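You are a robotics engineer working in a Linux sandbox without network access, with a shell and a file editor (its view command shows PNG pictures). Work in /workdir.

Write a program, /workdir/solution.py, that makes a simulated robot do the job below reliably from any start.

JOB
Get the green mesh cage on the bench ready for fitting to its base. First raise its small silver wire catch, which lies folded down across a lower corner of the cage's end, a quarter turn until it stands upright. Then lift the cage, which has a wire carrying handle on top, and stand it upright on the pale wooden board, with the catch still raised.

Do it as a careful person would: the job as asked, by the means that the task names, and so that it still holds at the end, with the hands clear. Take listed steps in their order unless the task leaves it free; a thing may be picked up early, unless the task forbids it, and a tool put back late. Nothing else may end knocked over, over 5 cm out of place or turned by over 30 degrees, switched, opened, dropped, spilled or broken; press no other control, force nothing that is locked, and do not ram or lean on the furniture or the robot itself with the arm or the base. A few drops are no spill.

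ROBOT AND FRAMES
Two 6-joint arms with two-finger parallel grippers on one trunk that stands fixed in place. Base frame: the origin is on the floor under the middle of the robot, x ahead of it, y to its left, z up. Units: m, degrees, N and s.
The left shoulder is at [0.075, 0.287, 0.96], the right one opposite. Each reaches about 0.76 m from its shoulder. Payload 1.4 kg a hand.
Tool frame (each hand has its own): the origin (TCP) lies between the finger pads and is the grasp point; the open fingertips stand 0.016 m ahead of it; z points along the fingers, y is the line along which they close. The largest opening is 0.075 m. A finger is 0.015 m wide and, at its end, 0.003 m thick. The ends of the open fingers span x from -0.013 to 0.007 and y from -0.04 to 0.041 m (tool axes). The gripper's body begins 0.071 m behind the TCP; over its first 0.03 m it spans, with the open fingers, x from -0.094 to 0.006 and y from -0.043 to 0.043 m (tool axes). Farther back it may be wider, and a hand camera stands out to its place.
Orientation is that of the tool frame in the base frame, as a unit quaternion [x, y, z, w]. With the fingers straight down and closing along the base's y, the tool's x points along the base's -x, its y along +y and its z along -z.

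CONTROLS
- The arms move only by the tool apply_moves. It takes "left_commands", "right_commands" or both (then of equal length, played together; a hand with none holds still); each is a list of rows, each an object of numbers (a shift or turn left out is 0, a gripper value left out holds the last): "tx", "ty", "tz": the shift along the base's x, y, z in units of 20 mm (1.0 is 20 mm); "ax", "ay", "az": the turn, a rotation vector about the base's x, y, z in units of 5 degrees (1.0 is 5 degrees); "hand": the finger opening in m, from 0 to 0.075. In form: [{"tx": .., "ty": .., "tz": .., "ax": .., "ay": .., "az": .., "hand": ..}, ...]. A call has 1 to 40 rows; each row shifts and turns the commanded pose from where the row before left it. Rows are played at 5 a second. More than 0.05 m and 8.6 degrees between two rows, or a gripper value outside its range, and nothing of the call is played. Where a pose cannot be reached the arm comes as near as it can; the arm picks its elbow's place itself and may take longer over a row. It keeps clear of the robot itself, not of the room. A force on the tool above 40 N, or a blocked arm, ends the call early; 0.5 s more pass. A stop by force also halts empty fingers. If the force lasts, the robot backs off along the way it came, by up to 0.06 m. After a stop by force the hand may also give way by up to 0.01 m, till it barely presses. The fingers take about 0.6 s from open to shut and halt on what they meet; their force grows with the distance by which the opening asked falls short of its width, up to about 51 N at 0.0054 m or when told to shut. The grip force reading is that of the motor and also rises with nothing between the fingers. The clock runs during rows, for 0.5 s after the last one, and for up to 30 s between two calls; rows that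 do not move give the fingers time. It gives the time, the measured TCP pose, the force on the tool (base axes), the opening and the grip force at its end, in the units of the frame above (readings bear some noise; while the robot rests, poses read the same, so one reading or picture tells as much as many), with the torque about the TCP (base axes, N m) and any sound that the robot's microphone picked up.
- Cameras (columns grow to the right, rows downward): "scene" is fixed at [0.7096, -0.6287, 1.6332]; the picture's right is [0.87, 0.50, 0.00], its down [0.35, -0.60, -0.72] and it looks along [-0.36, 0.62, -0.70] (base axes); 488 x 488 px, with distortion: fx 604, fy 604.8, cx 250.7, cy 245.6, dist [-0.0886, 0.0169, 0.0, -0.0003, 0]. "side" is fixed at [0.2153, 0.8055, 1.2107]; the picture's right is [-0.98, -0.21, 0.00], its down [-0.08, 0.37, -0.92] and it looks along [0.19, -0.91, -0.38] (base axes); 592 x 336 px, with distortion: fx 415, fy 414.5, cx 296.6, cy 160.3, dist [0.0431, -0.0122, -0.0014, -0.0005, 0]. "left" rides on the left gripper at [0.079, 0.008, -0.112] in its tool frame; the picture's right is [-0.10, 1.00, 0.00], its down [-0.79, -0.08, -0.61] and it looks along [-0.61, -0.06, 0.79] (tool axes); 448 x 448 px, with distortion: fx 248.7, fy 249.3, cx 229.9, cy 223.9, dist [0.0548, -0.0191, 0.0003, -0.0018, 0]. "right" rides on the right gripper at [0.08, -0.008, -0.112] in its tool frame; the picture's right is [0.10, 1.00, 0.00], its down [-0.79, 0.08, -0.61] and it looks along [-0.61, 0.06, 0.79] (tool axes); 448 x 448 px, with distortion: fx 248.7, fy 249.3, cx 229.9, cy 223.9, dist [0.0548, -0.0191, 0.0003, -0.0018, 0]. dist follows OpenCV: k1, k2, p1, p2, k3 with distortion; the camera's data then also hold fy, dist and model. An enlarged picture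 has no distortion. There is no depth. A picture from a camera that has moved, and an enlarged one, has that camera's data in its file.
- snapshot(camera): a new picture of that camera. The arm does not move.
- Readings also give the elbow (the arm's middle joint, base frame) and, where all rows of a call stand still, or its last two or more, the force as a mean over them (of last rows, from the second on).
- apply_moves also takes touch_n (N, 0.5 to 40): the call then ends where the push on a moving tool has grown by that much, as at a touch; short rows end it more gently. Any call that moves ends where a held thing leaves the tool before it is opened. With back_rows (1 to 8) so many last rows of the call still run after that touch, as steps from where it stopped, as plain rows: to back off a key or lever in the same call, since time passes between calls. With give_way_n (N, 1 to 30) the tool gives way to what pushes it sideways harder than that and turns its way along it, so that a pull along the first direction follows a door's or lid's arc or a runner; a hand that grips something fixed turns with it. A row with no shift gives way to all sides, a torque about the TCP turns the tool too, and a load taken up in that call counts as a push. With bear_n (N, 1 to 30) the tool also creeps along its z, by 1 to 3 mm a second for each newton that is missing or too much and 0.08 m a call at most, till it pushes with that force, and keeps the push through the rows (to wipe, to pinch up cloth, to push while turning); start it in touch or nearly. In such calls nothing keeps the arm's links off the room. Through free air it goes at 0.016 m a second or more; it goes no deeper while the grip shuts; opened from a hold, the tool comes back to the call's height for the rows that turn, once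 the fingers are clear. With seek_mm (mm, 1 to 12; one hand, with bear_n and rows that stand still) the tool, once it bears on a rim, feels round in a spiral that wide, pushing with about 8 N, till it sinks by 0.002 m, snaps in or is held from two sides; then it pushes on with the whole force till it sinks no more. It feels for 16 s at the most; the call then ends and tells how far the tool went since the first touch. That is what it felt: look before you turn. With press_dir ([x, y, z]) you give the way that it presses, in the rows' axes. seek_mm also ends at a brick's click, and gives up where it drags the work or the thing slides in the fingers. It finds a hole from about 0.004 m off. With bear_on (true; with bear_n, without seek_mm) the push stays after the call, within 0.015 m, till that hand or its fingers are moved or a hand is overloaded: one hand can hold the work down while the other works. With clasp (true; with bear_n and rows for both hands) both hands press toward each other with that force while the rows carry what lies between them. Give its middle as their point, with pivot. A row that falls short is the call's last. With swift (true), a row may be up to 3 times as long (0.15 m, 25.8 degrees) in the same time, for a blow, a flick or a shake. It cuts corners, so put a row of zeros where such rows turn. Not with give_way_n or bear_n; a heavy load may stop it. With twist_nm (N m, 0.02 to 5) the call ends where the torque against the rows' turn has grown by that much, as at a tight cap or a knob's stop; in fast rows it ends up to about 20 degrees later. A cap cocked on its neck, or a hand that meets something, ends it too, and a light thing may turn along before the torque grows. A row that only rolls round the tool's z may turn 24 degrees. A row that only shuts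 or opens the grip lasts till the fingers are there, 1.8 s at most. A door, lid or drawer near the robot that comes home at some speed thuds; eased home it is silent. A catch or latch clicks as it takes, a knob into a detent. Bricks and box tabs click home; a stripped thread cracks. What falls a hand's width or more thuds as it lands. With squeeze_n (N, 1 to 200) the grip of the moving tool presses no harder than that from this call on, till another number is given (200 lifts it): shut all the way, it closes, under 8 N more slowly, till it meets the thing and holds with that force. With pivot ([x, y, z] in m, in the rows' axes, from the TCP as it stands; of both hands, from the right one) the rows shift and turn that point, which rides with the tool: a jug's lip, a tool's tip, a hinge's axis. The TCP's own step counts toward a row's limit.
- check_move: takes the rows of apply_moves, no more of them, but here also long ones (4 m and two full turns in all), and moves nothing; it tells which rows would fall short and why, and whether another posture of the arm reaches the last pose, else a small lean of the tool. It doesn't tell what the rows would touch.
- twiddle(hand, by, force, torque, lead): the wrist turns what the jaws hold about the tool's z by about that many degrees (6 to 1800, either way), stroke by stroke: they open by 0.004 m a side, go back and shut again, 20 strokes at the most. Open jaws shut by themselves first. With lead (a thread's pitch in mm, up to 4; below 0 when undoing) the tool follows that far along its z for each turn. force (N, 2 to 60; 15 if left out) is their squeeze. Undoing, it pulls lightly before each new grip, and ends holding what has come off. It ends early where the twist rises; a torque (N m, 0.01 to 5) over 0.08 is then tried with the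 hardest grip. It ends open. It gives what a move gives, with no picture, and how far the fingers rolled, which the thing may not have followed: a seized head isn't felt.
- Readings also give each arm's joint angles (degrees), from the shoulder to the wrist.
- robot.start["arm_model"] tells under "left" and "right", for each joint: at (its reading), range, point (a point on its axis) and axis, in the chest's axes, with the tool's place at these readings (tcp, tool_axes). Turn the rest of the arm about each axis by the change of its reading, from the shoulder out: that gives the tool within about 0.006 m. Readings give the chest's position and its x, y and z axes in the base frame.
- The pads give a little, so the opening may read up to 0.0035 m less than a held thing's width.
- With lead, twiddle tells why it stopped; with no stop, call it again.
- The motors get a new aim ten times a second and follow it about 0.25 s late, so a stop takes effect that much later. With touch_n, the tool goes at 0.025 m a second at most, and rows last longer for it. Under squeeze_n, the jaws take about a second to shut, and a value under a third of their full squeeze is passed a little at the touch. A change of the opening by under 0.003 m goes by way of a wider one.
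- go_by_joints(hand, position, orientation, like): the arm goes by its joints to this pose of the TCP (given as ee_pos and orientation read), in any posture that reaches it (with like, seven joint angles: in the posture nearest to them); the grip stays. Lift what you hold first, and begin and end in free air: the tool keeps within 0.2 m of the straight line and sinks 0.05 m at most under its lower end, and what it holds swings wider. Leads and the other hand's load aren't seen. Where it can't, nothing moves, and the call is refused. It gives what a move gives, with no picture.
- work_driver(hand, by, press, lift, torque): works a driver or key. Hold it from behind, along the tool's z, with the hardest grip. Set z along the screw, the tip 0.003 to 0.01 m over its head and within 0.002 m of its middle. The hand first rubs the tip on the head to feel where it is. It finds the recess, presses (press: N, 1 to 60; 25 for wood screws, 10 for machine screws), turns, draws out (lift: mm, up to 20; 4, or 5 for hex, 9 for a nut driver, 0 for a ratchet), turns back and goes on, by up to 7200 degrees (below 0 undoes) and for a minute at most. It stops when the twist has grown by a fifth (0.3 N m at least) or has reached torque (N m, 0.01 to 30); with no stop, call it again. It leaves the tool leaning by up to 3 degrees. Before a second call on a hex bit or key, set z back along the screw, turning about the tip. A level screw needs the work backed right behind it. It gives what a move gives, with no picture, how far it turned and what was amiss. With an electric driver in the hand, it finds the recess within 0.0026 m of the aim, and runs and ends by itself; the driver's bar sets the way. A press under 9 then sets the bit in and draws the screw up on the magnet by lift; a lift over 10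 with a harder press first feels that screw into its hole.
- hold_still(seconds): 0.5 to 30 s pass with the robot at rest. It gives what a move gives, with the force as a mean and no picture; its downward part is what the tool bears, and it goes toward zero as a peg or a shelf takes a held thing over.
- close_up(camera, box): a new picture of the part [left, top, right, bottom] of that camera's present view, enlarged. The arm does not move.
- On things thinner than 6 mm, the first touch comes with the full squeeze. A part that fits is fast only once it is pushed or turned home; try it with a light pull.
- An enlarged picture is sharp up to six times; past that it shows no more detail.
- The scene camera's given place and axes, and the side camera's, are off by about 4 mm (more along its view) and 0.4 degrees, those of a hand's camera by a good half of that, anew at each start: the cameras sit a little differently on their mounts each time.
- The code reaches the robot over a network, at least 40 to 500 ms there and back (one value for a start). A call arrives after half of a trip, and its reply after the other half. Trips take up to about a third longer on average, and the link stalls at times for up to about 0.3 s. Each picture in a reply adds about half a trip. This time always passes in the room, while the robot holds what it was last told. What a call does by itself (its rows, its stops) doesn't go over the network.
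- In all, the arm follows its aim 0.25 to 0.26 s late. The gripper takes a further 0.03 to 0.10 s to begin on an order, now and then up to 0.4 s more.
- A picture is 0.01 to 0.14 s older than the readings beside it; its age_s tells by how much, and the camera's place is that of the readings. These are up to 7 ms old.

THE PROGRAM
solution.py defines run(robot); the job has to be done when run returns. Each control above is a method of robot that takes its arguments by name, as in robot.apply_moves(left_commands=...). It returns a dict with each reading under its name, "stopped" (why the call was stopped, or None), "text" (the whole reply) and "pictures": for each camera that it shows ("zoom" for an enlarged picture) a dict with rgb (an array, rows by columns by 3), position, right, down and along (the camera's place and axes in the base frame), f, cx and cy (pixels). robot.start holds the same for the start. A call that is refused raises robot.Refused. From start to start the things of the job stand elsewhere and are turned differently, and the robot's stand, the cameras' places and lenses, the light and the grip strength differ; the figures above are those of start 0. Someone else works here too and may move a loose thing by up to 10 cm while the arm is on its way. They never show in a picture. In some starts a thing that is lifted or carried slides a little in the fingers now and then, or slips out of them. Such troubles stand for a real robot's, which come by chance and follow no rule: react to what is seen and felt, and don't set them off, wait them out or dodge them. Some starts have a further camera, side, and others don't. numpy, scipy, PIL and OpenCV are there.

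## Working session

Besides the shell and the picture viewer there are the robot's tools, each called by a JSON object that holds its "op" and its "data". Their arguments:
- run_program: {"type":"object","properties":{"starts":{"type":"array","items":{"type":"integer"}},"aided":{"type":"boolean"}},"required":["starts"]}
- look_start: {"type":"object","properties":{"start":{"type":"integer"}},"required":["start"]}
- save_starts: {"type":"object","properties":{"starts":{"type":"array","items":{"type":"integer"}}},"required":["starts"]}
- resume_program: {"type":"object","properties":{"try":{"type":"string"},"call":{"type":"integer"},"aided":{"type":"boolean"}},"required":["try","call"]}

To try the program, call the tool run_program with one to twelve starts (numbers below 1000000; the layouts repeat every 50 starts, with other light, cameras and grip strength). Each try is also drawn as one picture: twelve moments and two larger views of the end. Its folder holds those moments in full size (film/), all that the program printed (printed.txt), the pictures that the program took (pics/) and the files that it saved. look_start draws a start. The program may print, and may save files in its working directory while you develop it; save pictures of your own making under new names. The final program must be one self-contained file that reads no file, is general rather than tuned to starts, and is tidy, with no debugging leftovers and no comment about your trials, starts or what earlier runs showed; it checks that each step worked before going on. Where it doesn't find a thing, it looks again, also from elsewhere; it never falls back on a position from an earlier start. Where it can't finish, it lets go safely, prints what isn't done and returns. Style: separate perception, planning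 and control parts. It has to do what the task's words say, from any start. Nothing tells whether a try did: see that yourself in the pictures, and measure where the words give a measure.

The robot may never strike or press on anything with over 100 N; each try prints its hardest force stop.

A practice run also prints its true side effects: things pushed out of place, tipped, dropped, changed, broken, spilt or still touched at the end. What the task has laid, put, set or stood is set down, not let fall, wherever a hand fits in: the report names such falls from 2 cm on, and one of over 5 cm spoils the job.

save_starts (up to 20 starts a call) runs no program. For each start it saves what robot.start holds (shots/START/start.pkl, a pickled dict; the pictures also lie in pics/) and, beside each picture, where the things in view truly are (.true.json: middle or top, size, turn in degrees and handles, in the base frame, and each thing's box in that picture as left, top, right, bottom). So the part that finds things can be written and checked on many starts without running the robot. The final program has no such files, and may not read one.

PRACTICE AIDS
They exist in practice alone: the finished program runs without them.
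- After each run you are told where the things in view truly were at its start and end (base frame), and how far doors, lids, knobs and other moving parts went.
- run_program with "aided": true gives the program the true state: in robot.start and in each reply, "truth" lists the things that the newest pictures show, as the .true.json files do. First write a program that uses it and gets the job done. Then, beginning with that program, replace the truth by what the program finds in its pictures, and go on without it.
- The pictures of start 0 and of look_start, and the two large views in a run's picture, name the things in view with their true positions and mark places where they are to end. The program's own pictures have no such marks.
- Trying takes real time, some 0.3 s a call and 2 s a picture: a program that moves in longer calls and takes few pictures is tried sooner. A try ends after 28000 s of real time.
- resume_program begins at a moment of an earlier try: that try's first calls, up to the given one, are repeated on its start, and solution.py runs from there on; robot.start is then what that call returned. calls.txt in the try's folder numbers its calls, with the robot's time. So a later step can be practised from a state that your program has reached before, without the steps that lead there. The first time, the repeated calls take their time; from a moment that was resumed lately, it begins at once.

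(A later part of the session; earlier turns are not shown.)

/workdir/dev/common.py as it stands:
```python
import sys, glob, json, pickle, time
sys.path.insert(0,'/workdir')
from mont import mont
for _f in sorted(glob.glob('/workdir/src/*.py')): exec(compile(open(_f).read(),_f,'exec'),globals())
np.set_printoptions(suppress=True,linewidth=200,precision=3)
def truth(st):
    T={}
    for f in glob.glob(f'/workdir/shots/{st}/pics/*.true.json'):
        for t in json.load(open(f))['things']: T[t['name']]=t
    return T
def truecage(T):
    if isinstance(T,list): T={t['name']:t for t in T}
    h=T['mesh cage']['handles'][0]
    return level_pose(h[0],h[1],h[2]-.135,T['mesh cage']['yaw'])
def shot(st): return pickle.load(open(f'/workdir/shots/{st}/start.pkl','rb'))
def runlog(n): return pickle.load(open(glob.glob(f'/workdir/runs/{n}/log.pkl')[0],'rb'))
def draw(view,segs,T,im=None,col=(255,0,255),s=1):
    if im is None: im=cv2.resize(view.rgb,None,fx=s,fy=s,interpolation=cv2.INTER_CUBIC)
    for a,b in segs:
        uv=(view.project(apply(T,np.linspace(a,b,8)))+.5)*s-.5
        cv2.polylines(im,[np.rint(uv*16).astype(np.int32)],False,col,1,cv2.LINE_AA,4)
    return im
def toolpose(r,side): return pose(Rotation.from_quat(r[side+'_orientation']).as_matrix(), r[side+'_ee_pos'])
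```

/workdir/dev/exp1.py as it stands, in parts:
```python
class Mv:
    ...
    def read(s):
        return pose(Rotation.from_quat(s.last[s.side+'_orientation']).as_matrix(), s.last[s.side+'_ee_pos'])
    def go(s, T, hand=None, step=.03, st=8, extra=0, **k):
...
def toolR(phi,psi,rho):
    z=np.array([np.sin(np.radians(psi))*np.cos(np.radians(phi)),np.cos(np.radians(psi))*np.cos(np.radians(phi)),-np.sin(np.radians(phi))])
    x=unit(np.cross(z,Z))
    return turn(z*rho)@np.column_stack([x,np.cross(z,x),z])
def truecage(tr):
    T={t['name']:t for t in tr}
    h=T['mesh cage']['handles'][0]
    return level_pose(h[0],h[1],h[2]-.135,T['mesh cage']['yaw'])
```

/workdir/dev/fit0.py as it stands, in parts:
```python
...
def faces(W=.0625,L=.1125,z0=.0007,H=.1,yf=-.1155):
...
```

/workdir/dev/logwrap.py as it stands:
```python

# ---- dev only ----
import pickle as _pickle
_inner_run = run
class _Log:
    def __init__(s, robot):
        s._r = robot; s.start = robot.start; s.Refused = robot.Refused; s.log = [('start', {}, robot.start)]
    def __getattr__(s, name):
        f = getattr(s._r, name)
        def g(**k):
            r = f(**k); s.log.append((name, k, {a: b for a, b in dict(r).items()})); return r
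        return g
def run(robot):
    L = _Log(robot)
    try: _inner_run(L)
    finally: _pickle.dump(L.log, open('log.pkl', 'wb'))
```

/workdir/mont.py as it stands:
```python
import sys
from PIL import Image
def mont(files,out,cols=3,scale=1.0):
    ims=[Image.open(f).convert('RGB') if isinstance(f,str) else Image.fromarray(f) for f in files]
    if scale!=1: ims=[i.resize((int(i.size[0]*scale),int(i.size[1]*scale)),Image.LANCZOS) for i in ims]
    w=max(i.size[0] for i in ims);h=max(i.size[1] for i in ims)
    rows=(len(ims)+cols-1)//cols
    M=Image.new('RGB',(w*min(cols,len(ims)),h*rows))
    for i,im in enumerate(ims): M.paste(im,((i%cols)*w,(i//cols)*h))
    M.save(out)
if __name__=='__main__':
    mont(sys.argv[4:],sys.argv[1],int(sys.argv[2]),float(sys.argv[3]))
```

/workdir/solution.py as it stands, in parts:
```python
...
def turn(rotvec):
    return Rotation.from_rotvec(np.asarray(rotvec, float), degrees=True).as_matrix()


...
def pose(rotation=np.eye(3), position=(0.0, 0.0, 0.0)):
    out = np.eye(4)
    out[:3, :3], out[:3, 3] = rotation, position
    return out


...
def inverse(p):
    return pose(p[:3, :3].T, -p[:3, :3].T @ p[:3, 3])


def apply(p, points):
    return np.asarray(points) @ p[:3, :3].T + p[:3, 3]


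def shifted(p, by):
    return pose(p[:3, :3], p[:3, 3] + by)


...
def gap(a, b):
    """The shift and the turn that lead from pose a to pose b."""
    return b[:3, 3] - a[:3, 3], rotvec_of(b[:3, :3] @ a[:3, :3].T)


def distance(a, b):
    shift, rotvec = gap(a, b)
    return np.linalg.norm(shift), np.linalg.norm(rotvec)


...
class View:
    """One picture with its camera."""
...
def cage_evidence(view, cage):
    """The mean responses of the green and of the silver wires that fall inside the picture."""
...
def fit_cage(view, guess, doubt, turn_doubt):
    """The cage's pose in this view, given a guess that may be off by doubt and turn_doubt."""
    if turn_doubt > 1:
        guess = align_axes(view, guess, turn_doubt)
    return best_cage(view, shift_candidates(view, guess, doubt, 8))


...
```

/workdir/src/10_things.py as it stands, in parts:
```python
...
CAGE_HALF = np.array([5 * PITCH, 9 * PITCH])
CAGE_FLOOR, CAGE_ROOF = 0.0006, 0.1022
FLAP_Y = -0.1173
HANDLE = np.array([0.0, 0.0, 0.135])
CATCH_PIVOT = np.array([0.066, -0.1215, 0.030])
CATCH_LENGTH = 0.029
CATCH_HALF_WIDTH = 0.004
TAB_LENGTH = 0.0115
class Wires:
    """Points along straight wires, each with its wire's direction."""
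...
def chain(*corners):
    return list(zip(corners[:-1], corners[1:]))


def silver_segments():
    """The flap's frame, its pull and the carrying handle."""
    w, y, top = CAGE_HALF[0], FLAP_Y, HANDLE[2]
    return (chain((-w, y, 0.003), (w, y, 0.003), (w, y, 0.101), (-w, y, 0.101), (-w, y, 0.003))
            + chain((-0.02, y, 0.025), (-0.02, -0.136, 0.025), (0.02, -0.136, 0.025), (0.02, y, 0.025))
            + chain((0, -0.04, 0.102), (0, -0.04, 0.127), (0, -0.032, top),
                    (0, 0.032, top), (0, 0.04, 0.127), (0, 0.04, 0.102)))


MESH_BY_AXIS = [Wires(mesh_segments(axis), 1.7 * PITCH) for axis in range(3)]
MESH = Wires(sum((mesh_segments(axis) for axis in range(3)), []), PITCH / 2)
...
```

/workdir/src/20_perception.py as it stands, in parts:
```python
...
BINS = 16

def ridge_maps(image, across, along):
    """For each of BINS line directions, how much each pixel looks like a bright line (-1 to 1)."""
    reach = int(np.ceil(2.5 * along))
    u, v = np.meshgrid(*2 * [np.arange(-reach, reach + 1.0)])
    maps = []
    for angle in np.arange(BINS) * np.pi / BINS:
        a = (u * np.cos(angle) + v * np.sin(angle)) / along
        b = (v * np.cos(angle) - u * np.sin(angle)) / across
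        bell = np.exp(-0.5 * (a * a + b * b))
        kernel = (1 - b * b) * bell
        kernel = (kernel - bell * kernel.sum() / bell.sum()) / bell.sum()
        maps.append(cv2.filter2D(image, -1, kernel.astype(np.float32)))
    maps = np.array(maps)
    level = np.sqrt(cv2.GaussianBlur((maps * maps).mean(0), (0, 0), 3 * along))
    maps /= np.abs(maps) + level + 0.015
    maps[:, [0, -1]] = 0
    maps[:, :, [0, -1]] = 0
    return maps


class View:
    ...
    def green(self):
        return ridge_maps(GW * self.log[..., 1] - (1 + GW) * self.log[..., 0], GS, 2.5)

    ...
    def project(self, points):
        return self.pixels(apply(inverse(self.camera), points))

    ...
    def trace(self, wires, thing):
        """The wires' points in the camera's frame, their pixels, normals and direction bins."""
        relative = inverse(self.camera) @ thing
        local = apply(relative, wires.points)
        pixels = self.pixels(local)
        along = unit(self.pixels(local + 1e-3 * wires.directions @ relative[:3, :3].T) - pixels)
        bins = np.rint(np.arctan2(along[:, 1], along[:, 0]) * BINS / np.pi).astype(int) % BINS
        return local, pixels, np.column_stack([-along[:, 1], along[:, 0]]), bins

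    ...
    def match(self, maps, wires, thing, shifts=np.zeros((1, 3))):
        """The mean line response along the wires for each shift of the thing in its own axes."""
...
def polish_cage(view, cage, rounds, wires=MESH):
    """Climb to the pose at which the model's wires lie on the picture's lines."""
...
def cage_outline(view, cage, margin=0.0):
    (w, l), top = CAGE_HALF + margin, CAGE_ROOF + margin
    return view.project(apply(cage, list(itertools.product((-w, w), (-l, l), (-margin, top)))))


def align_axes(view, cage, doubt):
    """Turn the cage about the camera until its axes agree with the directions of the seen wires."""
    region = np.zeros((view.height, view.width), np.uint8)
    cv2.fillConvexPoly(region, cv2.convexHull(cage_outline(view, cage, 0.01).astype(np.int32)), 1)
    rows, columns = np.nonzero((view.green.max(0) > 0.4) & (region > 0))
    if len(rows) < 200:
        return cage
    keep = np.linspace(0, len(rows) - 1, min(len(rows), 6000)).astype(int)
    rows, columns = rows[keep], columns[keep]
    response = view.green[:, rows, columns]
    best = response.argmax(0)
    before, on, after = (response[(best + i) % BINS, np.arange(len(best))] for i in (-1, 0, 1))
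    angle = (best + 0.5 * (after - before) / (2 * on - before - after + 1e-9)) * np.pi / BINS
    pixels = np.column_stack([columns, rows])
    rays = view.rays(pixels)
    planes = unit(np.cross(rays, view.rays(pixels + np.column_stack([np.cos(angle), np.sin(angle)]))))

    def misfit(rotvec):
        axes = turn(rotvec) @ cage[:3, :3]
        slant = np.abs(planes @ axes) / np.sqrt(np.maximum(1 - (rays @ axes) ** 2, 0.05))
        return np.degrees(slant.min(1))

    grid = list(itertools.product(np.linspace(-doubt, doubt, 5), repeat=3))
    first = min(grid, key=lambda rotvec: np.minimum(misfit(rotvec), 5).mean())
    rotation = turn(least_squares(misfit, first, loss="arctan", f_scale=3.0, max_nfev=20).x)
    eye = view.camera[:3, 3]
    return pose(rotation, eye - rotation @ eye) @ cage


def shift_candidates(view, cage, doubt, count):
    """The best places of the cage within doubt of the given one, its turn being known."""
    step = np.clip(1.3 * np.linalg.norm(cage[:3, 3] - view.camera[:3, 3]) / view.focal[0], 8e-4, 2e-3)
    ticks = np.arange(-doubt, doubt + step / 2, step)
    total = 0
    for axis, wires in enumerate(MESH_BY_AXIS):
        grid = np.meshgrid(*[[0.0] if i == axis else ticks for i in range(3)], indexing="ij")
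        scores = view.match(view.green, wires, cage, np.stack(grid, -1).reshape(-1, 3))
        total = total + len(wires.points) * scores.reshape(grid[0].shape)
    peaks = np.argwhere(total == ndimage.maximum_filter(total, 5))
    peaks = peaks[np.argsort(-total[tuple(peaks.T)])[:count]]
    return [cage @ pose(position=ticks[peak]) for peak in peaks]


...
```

View /workdir/pics/a.png

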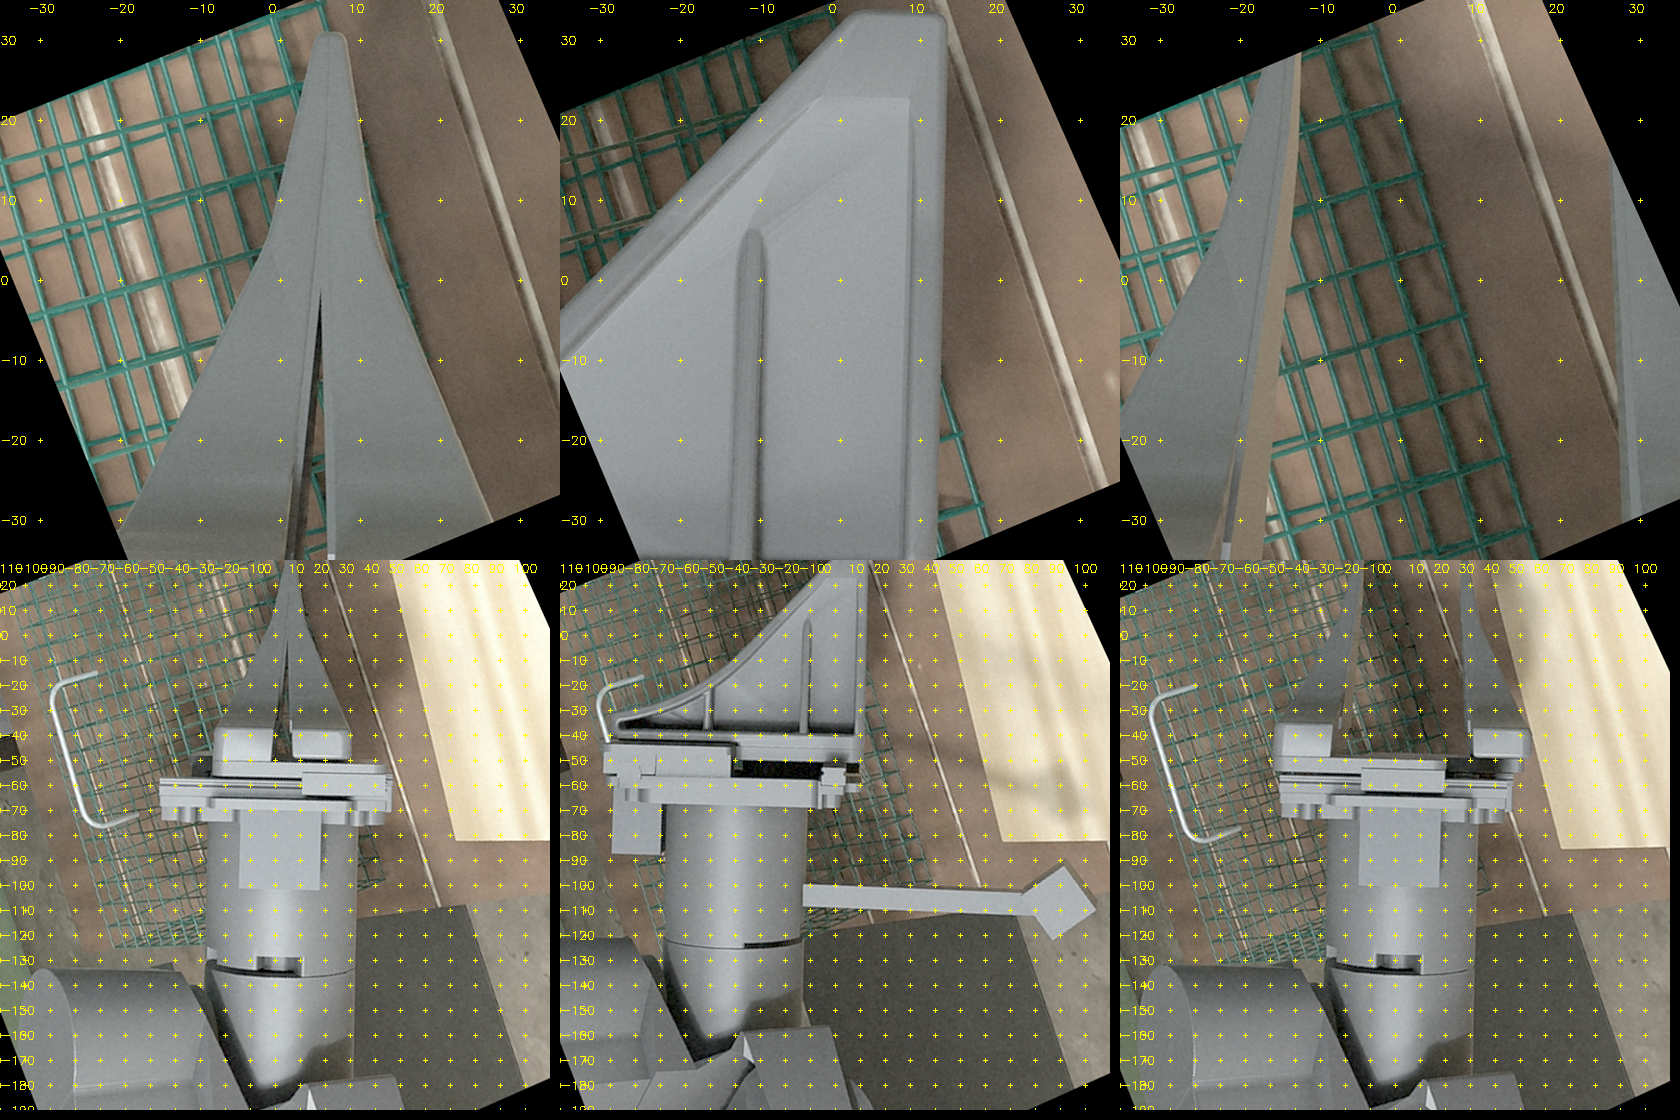

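```bash
cd /workdir
sed -i 's/^CATCH_PIVOT = .*/CATCH_PIVOT = np.array([0.069, -0.1218, 0.030])/; s/^CATCH_LENGTH = .*/CATCH_LENGTH = 0.027/; s/^TAB_LENGTH = .*/TAB_LENGTH = 0.0132/' src/10_things.py
cat > dev/run1.py <<'EOF'
def push_pose(theta,phi,psi,rho,under=0.,back=0.):
    R=toolR(phi,psi,rho)
    c=CATCH_PIVOT+turn(Y*theta)@[-CATCH_LENGTH,-TAB_LENGTH,-CATCH_HALF_WIDTH-under]
    return pose(R,c-R@[-.003,-.004,.005+back])
def run(robot):
    C=truecage(robot.start['truth'])
    m=Mv(robot,'right')
    def look(C,d,a):
        r=robot.snapshot(camera='right'); v=View(r['pictures']['right'])
        B=fit_cage(v,C,d,a)
        if distance(B,C)[1]>90: B=B@pose(turn(Z*180))
        T={t['name']:t for t in r['truth']}
        print('   tip',np.round(apply(inverse(B)@m.read(),[.001,0,.016])*1e3,1),'catch',T.get('green cage catch',{}).get('now'),'flap',T.get('green cage flap',{}).get('now'),T['mesh cage']['handles'],T['mesh cage']['yaw'],T['mesh cage']['tilt'],np.round(cage_evidence(v,B),2))
        return B
    m.go(C@push_pose(0,38,-15,15,.006,.06),hand=0.)
    C=look(C,.03,6)
    off=np.zeros(3)
    for th,un,bk in [(0,.007,.025),(0,.007,.015),(0,.007,.007),(0,.007,0),(0,0,0),(15,0,0),(30,0,0),(45,0,0),(60,0,0),(75,0,0),(90,0,0),(100,0,0),(110,0,0),(90,.01,0),(90,.01,.03)]:
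        rel=push_pose(th,38,-15,15+th*.5,un,bk); T=C@rel
        print(th,'want',np.round(apply(rel,[.001,0,.016])*1e3,1),end=' ')
        r=m.go(shifted(T,off),step=.003,extra=1)
        if 'sound' in r['text']: print(r['text'])
        off+=.7*gap(m.read(),T)[0]
        C=look(C,.008,0)
EOF
cat src/*.py dev/exp1.py dev/run1.py dev/logwrap.py > solution.py
```

```text
(no output)
```

{"op": "run_program", "data": {"starts": [0], "aided": true}}

```text
start 0: the program ran to its end; ended at 44 s after 32 calls; force stops 0; side effects: cage catch is still touched; cage was dragged, not carried; picture: runs/006_start0/film.png
truly, at the start (base frame, m): green cage catch middle [0.431, -0.165, 0.83], turned to -0.0 degrees (shut 0.0, open 90.0); mesh cage middle [0.539, -0.091, 0.869], turned -77.0 degrees; cage base board middle [0.479, 0.251, 0.807], turned -89.0 degrees; green cage flap middle [0.425, -0.113, 0.852], turned to -0.0 degrees (shut 0.0, open 230.0)
truly, at the end (base frame, m): green cage catch middle [0.532, -0.156, 0.83], turned to -0.0 degrees (shut 0.0, open 90.0); mesh cage middle [0.62, -0.06, 0.869], turned -65.0 degrees; cage base board middle [0.479, 0.251, 0.807], turned -89.0 degrees; green cage flap middle [0.514, -0.106, 0.852], turned to -0.0 degrees (shut 0.0, open 230.0); wire frame middle [0.763, -0.331, 0.808], turned -92.0 degrees; wire frame middle [0.763, -0.327, 0.801], turned -91.0 degrees; wire frame middle [0.767, -0.33, 0.812], turned -92.0 degrees; wire frame middle [0.768, -0.332, 0.805], turned -91.0 degrees; wire frame middle [0.77, -0.32, 0.803], turned -84.0 degrees; wire frame middle [0.771, -0.327, 0.81], turned -84.0 degrees; wire frame middle [0.773, -0.322, 0.814], turned -84.0 degrees; wire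 frame middle [0.775, -0.328, 0.807], turned -84.0 degrees; water bottle middle [0.739, -0.331, 0.899], turned -70.0 degrees; bent wire middle [0.823, -0.004, 0.805], turned -83.0 degrees; bottle cap middle [0.739, -0.331, 0.995], turned -70.0 degrees; long mesh panel middle [0.859, -0.012, 0.802], turned -84.0 degrees
truly, parts that move: green cage catch turns from 0 (shut) to 90 (open) degrees: -0 at the start, -0 to 6.7 on the way, -0 at the end; green cage flap turns from 0 (shut) to 230 (open) degrees: -0 at the start, -0 to -0 on the way, -0 at the end
-0.6, 3.0] None []
   tip [  45.5 -135.4   13.2] catch -0.0 flap -0.0 [[0.54, -0.087, 0.935]] -77.0 0 [ 0.25 -0.21]
0 want [  43.3 -128.8    8.4] t 13.9 err [-0.7 -2.5 -0.3] [-0.2  0.3  0.2] F [-1.7, -2.3, 2.1] None []
   tip [  43.5 -127.3    9.2] catch -0.0 flap -0.0 [[0.54, -0.087, 0.935]] -77.0 0 [ 0.2  -0.13]
0 want [  43.3 -128.8   15.4] t 16.0 err [ 0.3 -0.5 -3.5] [-0.2  0.3  0. ] F [1.4, 0.1, -2.4] None []
   tip [  41.5 -128.    11.5] catch -0.0 flap -0.0 [[0.54, -0.087, 0.935]] -77.0 0 [ 0.26 -0.12]
15 want [  42.6 -129.2   22.2] t 18.3 err [-1.4 -0.4 -3.7] [-0.6  0.4  0.1] F [1.2, 0.8, -2.4] None []
   tip [  40.8 -119.6   20.4] catch 0.0 flap -0.0 [[0.54, -0.087, 0.935]] -77.0 0 [0.18 0.12]
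30 want [  43.7 -129.5   29. ] t 20.8 err [2.1 2.1 0.2] [-0.2 -0.2  0.3] F [2.6, 4.0, -2.6] None []
   tip [  41.8 -152.4   31.4] catch 6.2 flap -0.0 [[0.54, -0.087, 0.935]] -77.0 0 [ 0.14 -0.02]
45 want [  46.4 -129.8   35.1] t 24.2 err [-1.7 -1.  -0. ] [-0.6 -0.1  0.2] F [-3.5, -0.5, 1.7] None []
   tip [  56.6 -148.2   47.7] catch 6.7 flap -0.0 [[0.555, -0.083, 0.935]] -74.0 0 [0.13 0.05]
60 want [  50.7 -130.    40.2] t 27.1 err [-2.4 -0.7 -0.4] [-0.4  0.3  0.4] F [-2.4, -0.7, 0.4] None []
   tip [  52.8 -142.4   39.8] catch -0.0 flap 0.0 [[0.563, -0.081, 0.935]] -73.0 0 [0.07 0.16]
75 want [  56.1 -130.2   43.9] t 29.6 err [-2.  -0.4  0.2] [-0.4 -0.2  0.3] F [-3.1, -1.5, 0.1] None []
   tip [  57.  -135.6   43.2] catch -0.0 flap -0.0 [[0.568, -0.08, 0.935]] -72.0 0 [0.07 0.25]
90 want [  62.2 -130.3   45.9] t 31.8 err [-1.7  0.  -1.2] [-0.4 -0.1  0.5] F [-2.2, 0.7, 0.5] None []
   tip [  63.5 -138.    46.2] catch -0.0 flap -0.0 [[0.572, -0.08, 0.935]] -71.0 0 [0.05 0.09]
100 want [  66.5 -130.3   46.3] t 34.1 err [-1.5  0.4  0.9] [-0.4 -0.1  0.4] F [-3.1, -2.1, -2.0] None []
   tip [  69.2 -132.4   52.3] catch -0.0 flap -0.0 [[0.579, -0.078, 0.935]] -70.0 0 [0.04 0.01]
110 want [  70.7 -130.3   45.9] t 36.2 err [-0.6  0.8  1.3] [-0.6 -0.   0.5] F [-0.7, 0.9, 0.7] None []
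   tip [  66.3 -176.3   43.6] catch -0.0 flap -0.0 [[0.582, -0.077, 0.935]] -69.0 0 [0.04 0.08]
90 want [  52.2 -130.3   45.9] t 41.2 err [-0.6 -2.7  0.7] [ 0.1  0.  -0.4] F [-4.1, -2.1, 0.5] None []
   tip [  46.2 -147.6   75. ] catch -0.0 flap -0.0 [[0.62, -0.055, 0.935]] -65.0 0 [0.07 0.12]
90 want [  58.3 -153.1   64.4] t 44.0 err [3.  3.8 7.2] [ 0.3 -0.9  0.3] F [-0.8, 1.0, 3.3] None []
   tip [  51.9 -167.    75.9] catch -0.0 flap -0.0 [[0.621, -0.056, 0.935]] -65.0 0 [0.09 0.15]
```

```bash
cd /workdir && head -8 runs/006_start0/printed.txt; cat > dev/t_hand.py <<'EOF'
from common import *
L=runlog('006_start0'); ims=[]
for n,k,r in L:
    if n=='snapshot' and k['camera']=='right':
        C=truecage(r['truth'])
        v=View(r['pictures']['right']); t=time.time()
        g=align_axes(v,C,6); t1=time.time()
        b=fit_cage(v,g,.03,0)
        if distance(b,C)[1]>90: b=b@pose(turn(Z*180))
        tip=apply(toolpose(last,'right'),[0.001,0,.016])
        print('align err',np.round(gap(b,g)[1],1),np.round(gap(b,g)[0]*1e3),'rot',np.round(gap(C,b)[1],2),'tip',np.round((apply(inverse(b),tip))*1e3,1),np.round(cage_evidence(v,b),2),round(t1-t,1),round(time.time()-t1,1))
        ims.append(draw(v,silver_segments(),b))
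    elif n=='apply_moves': last=r
mont(ims[3:11],'pics/a.png',4)
EOF
python3 dev/t_hand.py
```

```text
t 3.4 err [ 3.1 -0.7  1.9] [ 0.2 -0.7 -0.8] F [0.5, -0.3, 2.9] None []
   tip [  66.2 -167.9   37.4] catch -0.0 flap -0.0 [[0.54, -0.087, 0.935]] -77.0 0 [0.32 0.02]
0 want [  48.4 -147.8   23.8] t 7.3 err [-1.2 -1.7 -0.9] [-0.4  0.3  0.2] F [-1.9, -2.4, 2.3] None []
   tip [  50.2 -148.    25.3] catch -0.0 flap -0.0 [[0.54, -0.087, 0.935]] -77.0 0 [ 0.35 -0.3 ]
0 want [  46.3 -140.2   17.6] t 9.6 err [-0.7 -2.4 -0.9] [-0.5  0.5  0.2] F [-1.7, -2.1, 3.5] None []
   tip [  47.5 -139.8   18. ] catch -0.0 flap -0.0 [[0.54, -0.087, 0.935]] -77.0 0 [ 0.26 -0.26]
0 want [  44.7 -134.1   12.7] t 11.7 err [-1.8 -3.1 -0.7] [-0.4  0.4  0.2] F [-2.6, -0.6, 3.0] None []
   tip [  45.5 -135.4   13.2] catch -0.0 flap -0.0 [[0.54, -0.087, 0.935]] -77.0 0 [ 0.25 -0.21]
align err [-0.4  0.1 -0.4] [13. -8. -2.] rot [ 3.54 -2.72 -1.43] tip [  66.2 -167.9   37.4] [0.32 0.02] 0.3 0.5
align err [-0.4  0.2 -0.1] [12. -7. -1.] rot [ 3.92 -2.82 -1.46] tip [  50.2 -148.    25.3] [ 0.35 -0.3 ] 0.3 0.5
align err [-0.4  0.2  0.1] [12. -7. -1.] rot [ 3.82 -2.73 -1.49] tip [  47.5 -139.7   18. ] [ 0.26 -0.26] 0.3 0.5
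align err [ 0.2 -0.2 -1.2] [ 15. -11.   1.] rot [ 3.68 -2.72 -1.45] tip [  45.3 -135.5   13.2] [ 0.25 -0.21] 0.3 0.6
align err [-0.   0.1 -0.8] [14. -9.  0.] rot [ 3.73 -2.73 -1.31] tip [  42.7 -127.6    9.3] [ 0.2  -0.16] 0.3 0.5
align err [-0.   0.  -0.7] [14. -9. -0.] rot [ 3.79 -2.74 -1.51] tip [  41.5 -128.    11.5] [ 0.26 -0.12] 0.3 0.6
align err [-0.3  0.1 -1.1] [-11. -14.  -3.] rot [ 3.99 -2.73 -1.59] tip [  39.5 -157.2   20.5] [0.15 0.04] 0.2 0.5
align err [-0.4  0.1 -0.2] [ -3. -11.  -3.] rot [ 3.88 -2.61 -1.67] tip [  42.1 -152.6   31.4] [ 0.12 -0.02] 0.3 0.5
align err [-0.5 -0.2 -0.1] [ -1. -12.  -1.] rot [ 3.8  -2.61 -2.08] tip [  41.5 -150.1   37.3] [ 0.1  -0.13] 0.2 0.5
align err [-0.4 -0.3  0.1] [ -4. -11.  -2.] rot [ 3.73 -2.5  -1.48] tip [  34.  -141.6   30.5] [0.14 0.01] 0.3 0.5
align err [-0.2 -0.1  0.2] [ 7. -7. -1.] rot [ 3.58 -2.67 -1.41] tip [  35.3 -123.6   36.5] [ 0.19 -0.04] 0.3 0.5
align err [-0.5  0.2  0.2] [ 5. -7. -4.] rot [ 3.46 -2.81 -1.25] tip [  36.6 -124.4   38. ] [0.2  0.01] 0.3 0.4
align err [-0.1  0.2  0.4] [ 4. -5. -3.] rot [ 3.25 -2.94 -1.07] tip [  37.2 -124.2   40.2] [0.15 0.04] 0.3 0.5
align err [ 1.4  0.7 -0.4] [-44. -21.  -9.] rot [ 1.54 -3.32 -0.23] tip [  33.  -175.3   31.4] [0.09 0.05] 0.3 0.5
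align err [0.  0.8 0.5] [ 3. -7. -3.] rot [ 3.14 -3.58 -0.8 ] tip [  35.2 -125.4   42.4] [0.15 0.18] 0.3 0.5
align err [-0.   1.1  1. ] [ 3. -3. -3.] rot [ 3.08 -3.79 -1.2 ] tip [  38.  -125.3   37.3] [0.11 0.14] 0.3 0.5
```

View /workdir/pics/a.png

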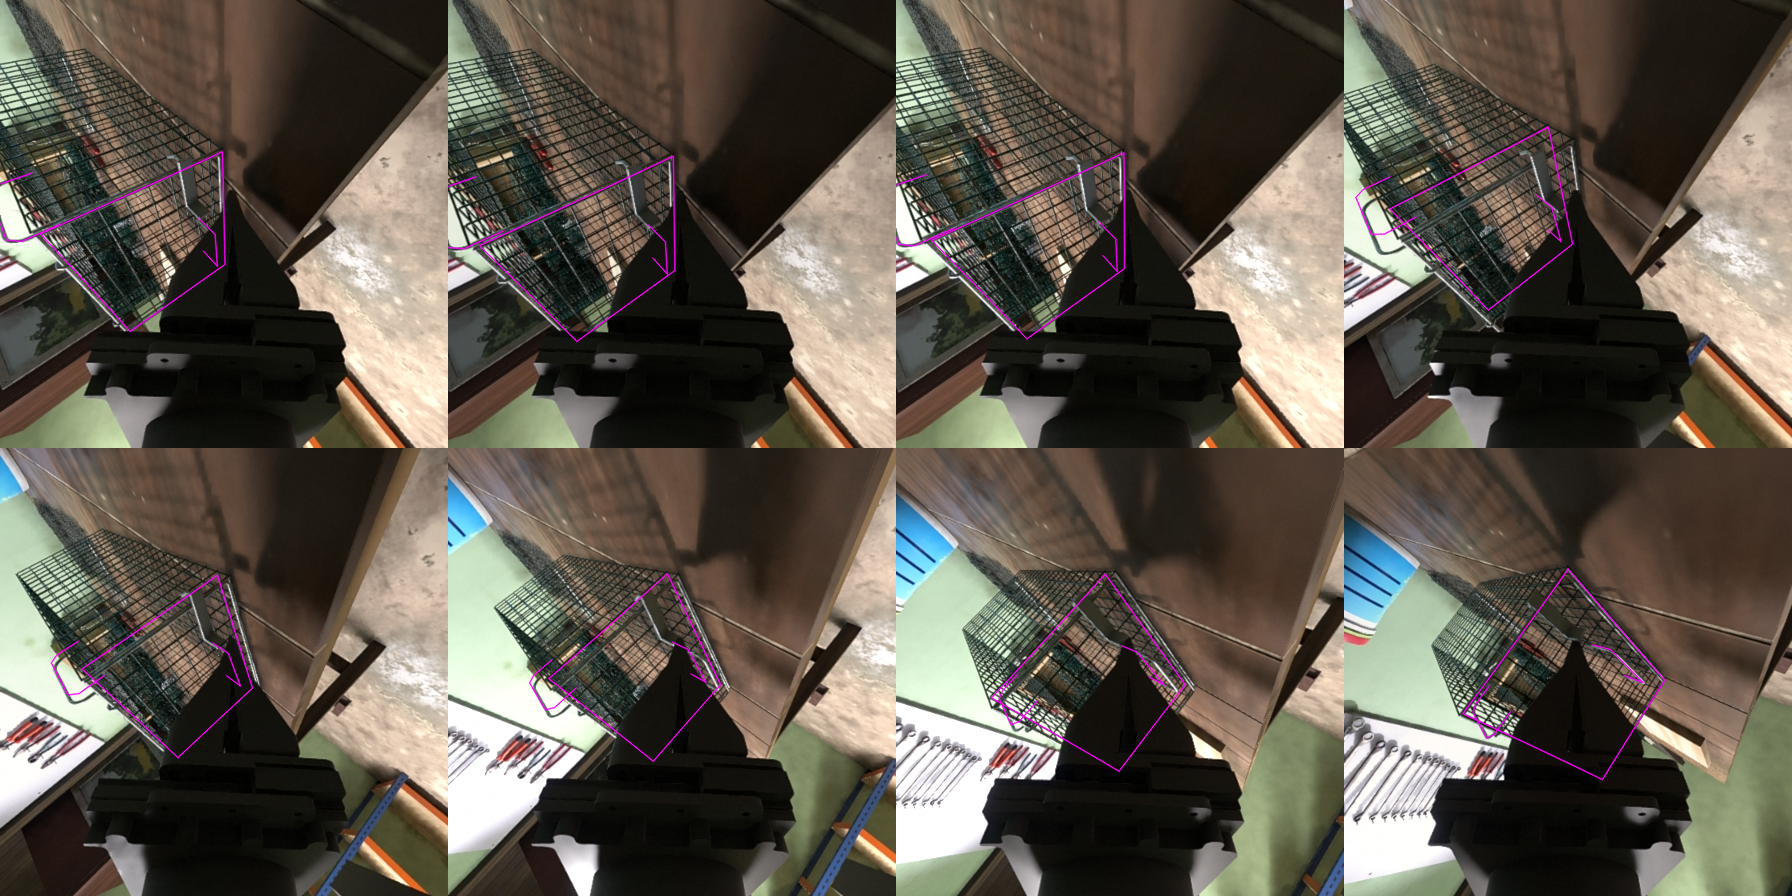

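```bash
cd /workdir
cat > dev/t_h2.py <<'EOF'
from common import *
import fit0
L=runlog('006_start0'); P=[r for n,k,r in L if n=='snapshot']
C=truecage(P[0]['truth'])
V=[View(r['pictures']['right']) for r in P]
b=fit_cage(V[1],C,.03,6)
if distance(b,C)[1]>90: b=b@pose(turn(Z*180))
F={k:Wires(s,.004) for k,s in fit0.faces(.0635,.1143,.0006,.1016,-.1173).items()}
print(list(F))
ims=[]
for i in range(1,8):
    v=V[i]; b=polish_cage(v,b,40)
    print(i,np.round(cage_evidence(v,b),2),np.round([v.match(v.green,w,b)[0] for w in F.values()],2))
    if i in (1,6):
        im=draw(v,silver_segments()+fit0.faces(.0635,.1143,.0006,.1016,-.1173)['flap_x'][::2],b,s=3)[:1050,:850]
        ims.append((255*(im/255.)**.7).astype(np.uint8))
mont(ims,'pics/a.png',2)
EOF
python3 dev/t_h2.py
```

```text
['top_y', 'top_x', 'bot_y', 'bot_x', 'px_y', 'px_z', 'nx_y', 'nx_z', 'back_x', 'back_z', 'flap_x', 'flap_z']
1 [ 0.35 -0.3 ] [0.31 0.34 0.37 0.27 0.46 0.62 0.18 0.36 0.15 0.42 0.23 0.46]
2 [ 0.26 -0.27] [0.06 0.05 0.26 0.28 0.49 0.62 0.14 0.28 0.14 0.36 0.18 0.43]
3 [ 0.25 -0.21] [-0.04  0.03  0.25  0.23  0.47  0.6   0.24  0.24  0.21  0.39  0.14  0.43]
4 [ 0.2  -0.16] [-0.1   0.05  0.14  0.23  0.46  0.56  0.07  0.19  0.17  0.29  0.16  0.28]
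5 [ 0.26 -0.12] [-0.05  0.08  0.3   0.22  0.46  0.61  0.19  0.3   0.17  0.41  0.15  0.4 ]
6 [ 0.05 -0.1 ] [ 0.06  0.09  0.37 -0.07  0.19  0.04  0.13 -0.13  0.26 -0.19 -0.03  0.04]
7 [0.13 0.02] [ 0.07  0.05  0.05  0.21  0.35  0.44  0.14  0.2   0.16 -0.21 -0.03 -0.02]
```

View /workdir/pics/a.png

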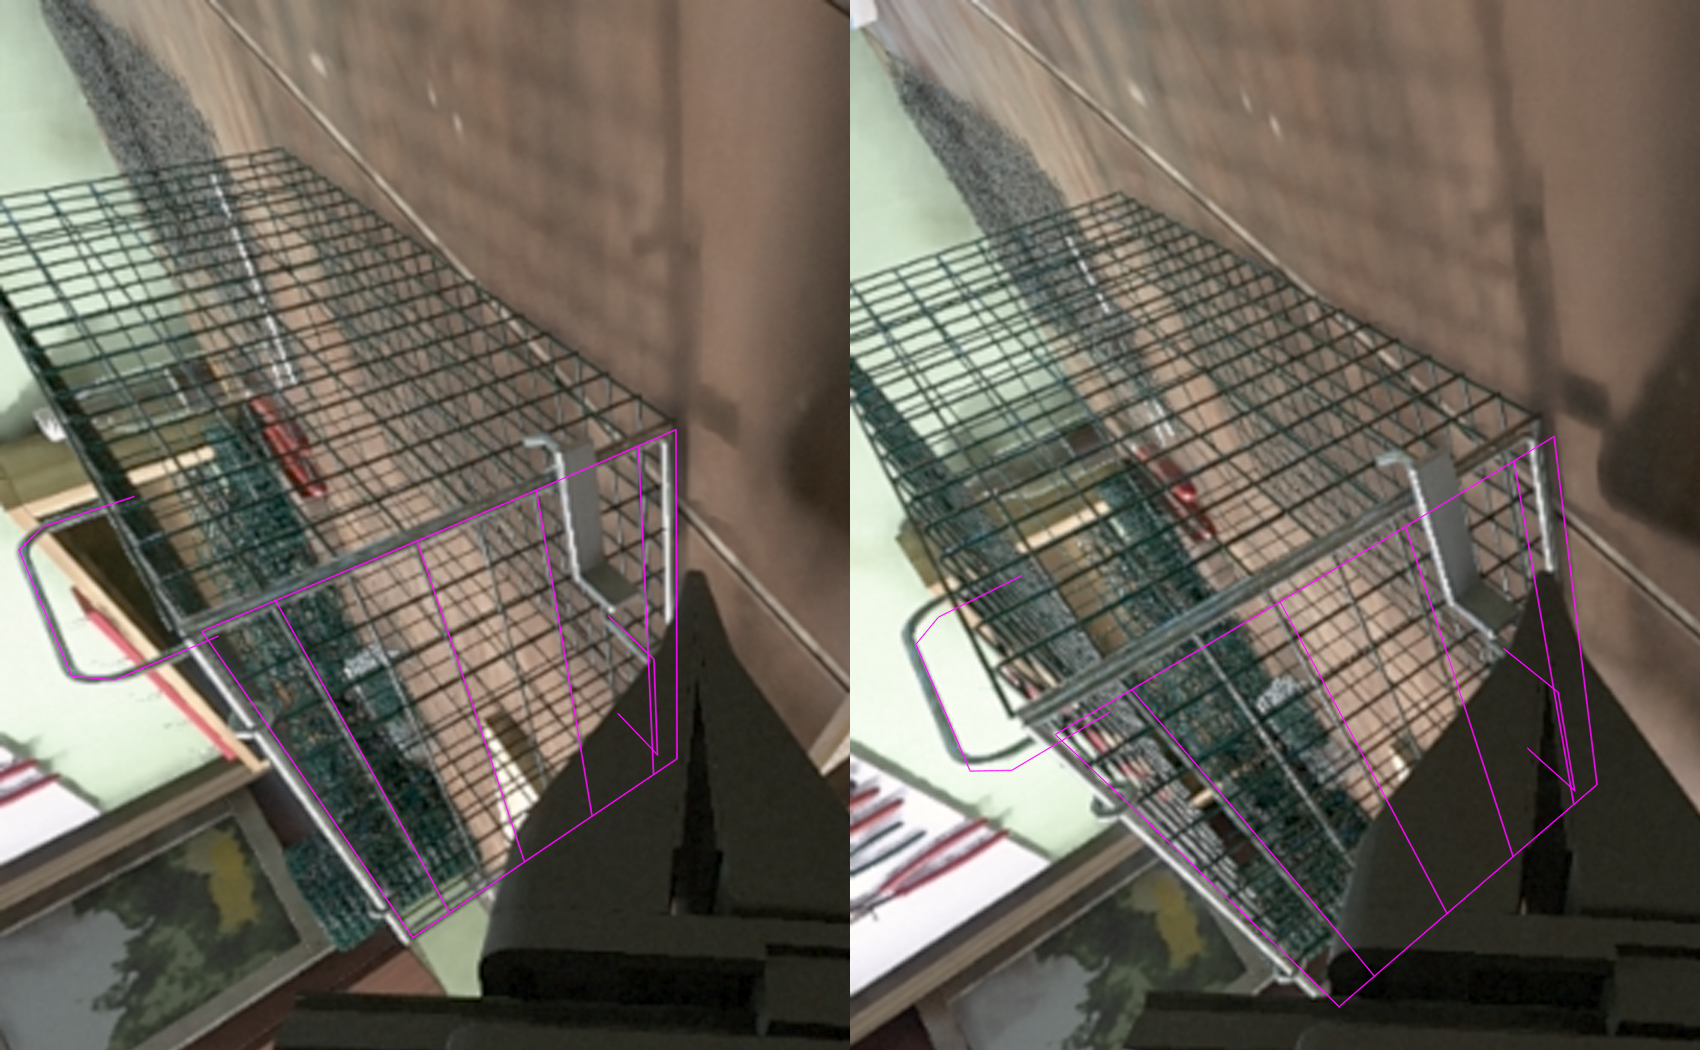

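```bash
cd /workdir && python3 - <<'EOF'
import re
s=open('src/20_perception.py').read()
a=s.index('def align_axes'); b=s.index('def shift_candidates')
s=s[:a]+'''def line_up(view, pixels, axes, ticks):
    """How sharply the lines along axes[0] stack up when that axis is turned about the other two."""
    rays = view.rays(pixels)
    along = view.project(view.camera[:3, 3] + rays + 1e-3 * axes[0]) - view.project(view.camera[:3, 3] + rays)
    response = view.green[direction_bins(along), pixels[:, 1], pixels[:, 0]]
    keep = np.nonzero((response > 0.4) & (np.abs(rays @ axes[0]) < 0.95))[0]
    if len(keep) < 50:
        return np.zeros((len(ticks), len(ticks)))
    keep = np.random.default_rng(0).permutation(keep)[:3000]
    a, b, c = (rays[keep] @ axes.T).T.astype(np.float32)
    middle = np.arctan2(c.mean(), b.mean())
    count = int(2 * np.pi * view.focal[0])
    cos, sin = np.cos(ticks).astype(np.float32), np.sin(ticks).astype(np.float32)
    sharpness = []
    for i in range(len(ticks)):
        a1, c1 = a * cos[i] - c * sin[i], c * cos[i] + a * sin[i]
        around = np.arctan2(c1, b * cos[:, None] - a1 * sin[:, None])
        cell = ((around - middle + np.pi) % (2 * np.pi) * view.focal[0]).astype(int) % count
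        cell -= cell.min()
        width = cell.max() + 1
        stack = np.bincount((cell + width * np.arange(len(ticks))[:, None]).ravel(),
                            minlength=width * len(ticks)).reshape(-1, width).astype(np.float32)
        fine, coarse = (cv2.GaussianBlur(stack, (15, 1), sigma) for sigma in (0.7, 2.5))
        sharpness.append(((fine - coarse) ** 2 / (coarse + 2)).sum(1))
    return np.array(sharpness)


def align_axes(view, cage, doubt):
    """Turn the cage about the camera until its axes agree with the directions of the seen wires."""
    region = np.zeros((view.height, view.width), np.uint8)
    cv2.fillConvexPoly(region, cv2.convexHull(cage_outline(view, cage, 0.01).astype(np.int32)), 1)
    pixels = np.argwhere(region & (view.green.max(0) > 0.4))[:, ::-1]
    if len(pixels) < 200:
        return cage
    ticks = np.arange(-doubt, doubt + 0.1, 0.33)
    x, y, z = (line_up(view, pixels, np.roll(cage[:3, :3].T, -axis, 0), np.radians(ticks))
               for axis in range(3))
    total = ndimage.gaussian_filter(x[None] + y.T[:, None] + z[:, :, None], 0.7)
    rotation = turn(cage[:3, :3] @ ticks[list(np.unravel_index(total.argmax(), total.shape))])
    eye = view.camera[:3, 3]
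    return pose(rotation, eye - rotation @ eye) @ cage


'''+s[b:]
s=s.replace('''        bins = np.rint(np.arctan2(along[:, 1], along[:, 0]) * BINS / np.pi).astype(int) % BINS
        return local, pixels, np.column_stack([-along[:, 1], along[:, 0]]), bins''','''        return local, pixels, np.column_stack([-along[:, 1], along[:, 0]]), direction_bins(along)''')
s=s.replace('''def ridge_maps(''','''def direction_bins(along):
    return np.rint(np.arctan2(along[:, 1], along[:, 0]) * BINS / np.pi).astype(int) % BINS


def ridge_maps(''')
open('src/20_perception.py','w').write(s)
s=open('src/10_things.py').read()
a=s.index('    w, y, top = CAGE_HALF[0]'); b=s.index('MESH_BY_AXIS')
s=s[:a]+'''    w, y, roof, top = CAGE_HALF[0], FLAP_Y, CAGE_ROOF, HANDLE[2]
    return (chain((-w, y, 0.005), (w, y, 0.005), (w, y, roof), (-w, y, roof), (-w, y, 0.005))
            + chain((-0.02, y, 0.0254), (-0.02, -0.139, 0.0254), (0.02, -0.139, 0.0254), (0.02, y, 0.0254))
            + chain((0, -0.04, roof), (0, -0.04, 0.127), (0, -0.032, top),
                    (0, 0.032, top), (0, 0.04, 0.127), (0, 0.04, roof)))


'''+s[b:]
s=s.replace('0.0, 0.135])','0.0, 0.1346])')
open('src/10_things.py','w').write(s)
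EOF
python3 dev/t_hand.py; python3 - <<'EOF'
import sys; sys.path.insert(0,'/workdir/dev')
from common import *
for n,k,r in runlog('006_start0')[10:22]:
    T={t['name']:t for t in r['truth']}; print(n,r.get('time_s'),T['mesh cage']['handles'],T['mesh cage']['centre'],T['green cage catch']['now'])
EOF
```

```text
align err [-0.2 -0.2 -0.3] [13. -7. -1.] rot [ 3.54 -2.72 -1.43] tip [  66.2 -167.9   37.4] [0.32 0.33] 1.2 0.8
align err [-0.3  0.  -0.3] [13. -7. -0.] rot [ 3.92 -2.82 -1.47] tip [  50.2 -148.    25.3] [0.35 0.03] 0.5 0.5
align err [-0.2 -0.1 -0.6] [14. -9.  0.] rot [ 3.82 -2.73 -1.46] tip [  47.4 -139.8   18. ] [ 0.26 -0.03] 0.5 0.9
align err [-0.4  0.1  0.1] [11. -7. -2.] rot [ 3.68 -2.72 -1.45] tip [  45.3 -135.5   13.2] [ 0.25 -0.06] 0.6 0.6
align err [0.4 0.3 0. ] [10. -7. 25.] rot [ 2.82 -2.92 -1.4 ] tip [  42.2 -127.1   35. ] [ 0.24 -0.1 ] 0.7 0.7
align err [-0.5  0.2 -0.2] [12. -8. -2.] rot [ 3.8  -2.74 -1.5 ] tip [  41.5 -128.    11.5] [0.26 0.02] 0.5 0.5
align err [-0.6  0.2  0. ] [10. -7. -2.] rot [ 3.82 -2.73 -1.72] tip [  40.3 -132.2   20.7] [ 0.24 -0.11] 0.5 0.6
align err [-0.8  0.4  0.5] [ 8. -6. -4.] rot [ 3.94 -2.63 -1.53] tip [  41.5 -139.1   31.5] [0.19 0.01] 0.6 0.6
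align err [-0.6  0.2 -0. ] [10. -9. -3.] rot [ 3.64 -2.69 -2.02] tip [  42.3 -138.2   37.5] [ 0.22 -0.03] 0.6 0.6
align err [-0.2 -0.2 -0.2] [ -3. -12.  -2.] rot [ 3.74 -2.5  -1.5 ] tip [  34.1 -141.6   30.5] [0.14 0.13] 0.6 0.5
align err [-0.3 -0.  -0.3] [ 8. -9. -2.] rot [ 3.58 -2.67 -1.43] tip [  35.4 -123.6   36.4] [ 0.19 -0.05] 0.5 0.5
align err [-0.5  0.1 -0.5] [ 7. -9. -3.] rot [ 3.46 -2.81 -1.25] tip [  36.6 -124.4   38. ] [ 0.2  -0.08] 0.5 0.5
align err [-0.2  0.3 -0.1] [  6. -11.  -3.] rot [ 2.93 -3.09 -1.63] tip [  39.6 -125.6   40.3] [0.14 0.13] 0.5 0.5
align err [0.  0.7 0. ] [  4. -10.  -4.] rot [ 2.74 -3.48 -1.73] tip [  37.8 -126.4   35.1] [0.1  0.07] 0.5 0.4
align err [-0.1  0.3 -0.9] [  7. -13.  -2.] rot [ 3.08 -3.6  -0.76] tip [  35.2 -125.5   42.2] [ 0.15 -0.  ] 0.5 0.5
align err [0.  0.9 0.5] [ 4. -5. -3.] rot [ 3.08 -3.79 -1.2 ] tip [  38.  -125.3   37.3] [0.11 0.01] 0.6 0.6
snapshot None [[0.54, -0.087, 0.935]] [0.539, -0.091, 0.869] -0.0
apply_moves 16.0 [[0.54, -0.087, 0.935]] [0.539, -0.091, 0.869] -0.0
snapshot None [[0.54, -0.087, 0.935]] [0.539, -0.091, 0.869] -0.0
apply_moves 18.3 [[0.54, -0.087, 0.935]] [0.539, -0.091, 0.869] 0.0
snapshot None [[0.54, -0.087, 0.935]] [0.539, -0.091, 0.869] 0.0
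apply_moves 20.8 [[0.54, -0.087, 0.935]] [0.539, -0.091, 0.869] 6.2
snapshot None [[0.54, -0.087, 0.935]] [0.539, -0.091, 0.869] 6.2
apply_moves 24.2 [[0.555, -0.083, 0.935]] [0.554, -0.087, 0.869] 6.7
snapshot None [[0.555, -0.083, 0.935]] [0.554, -0.087, 0.869] 6.7
apply_moves 27.1 [[0.563, -0.081, 0.935]] [0.562, -0.085, 0.869] -0.0
snapshot None [[0.563, -0.081, 0.935]] [0.562, -0.085, 0.869] -0.0
apply_moves 29.6 [[0.568, -0.08, 0.935]] [0.567, -0.084, 0.869] -0.0
```

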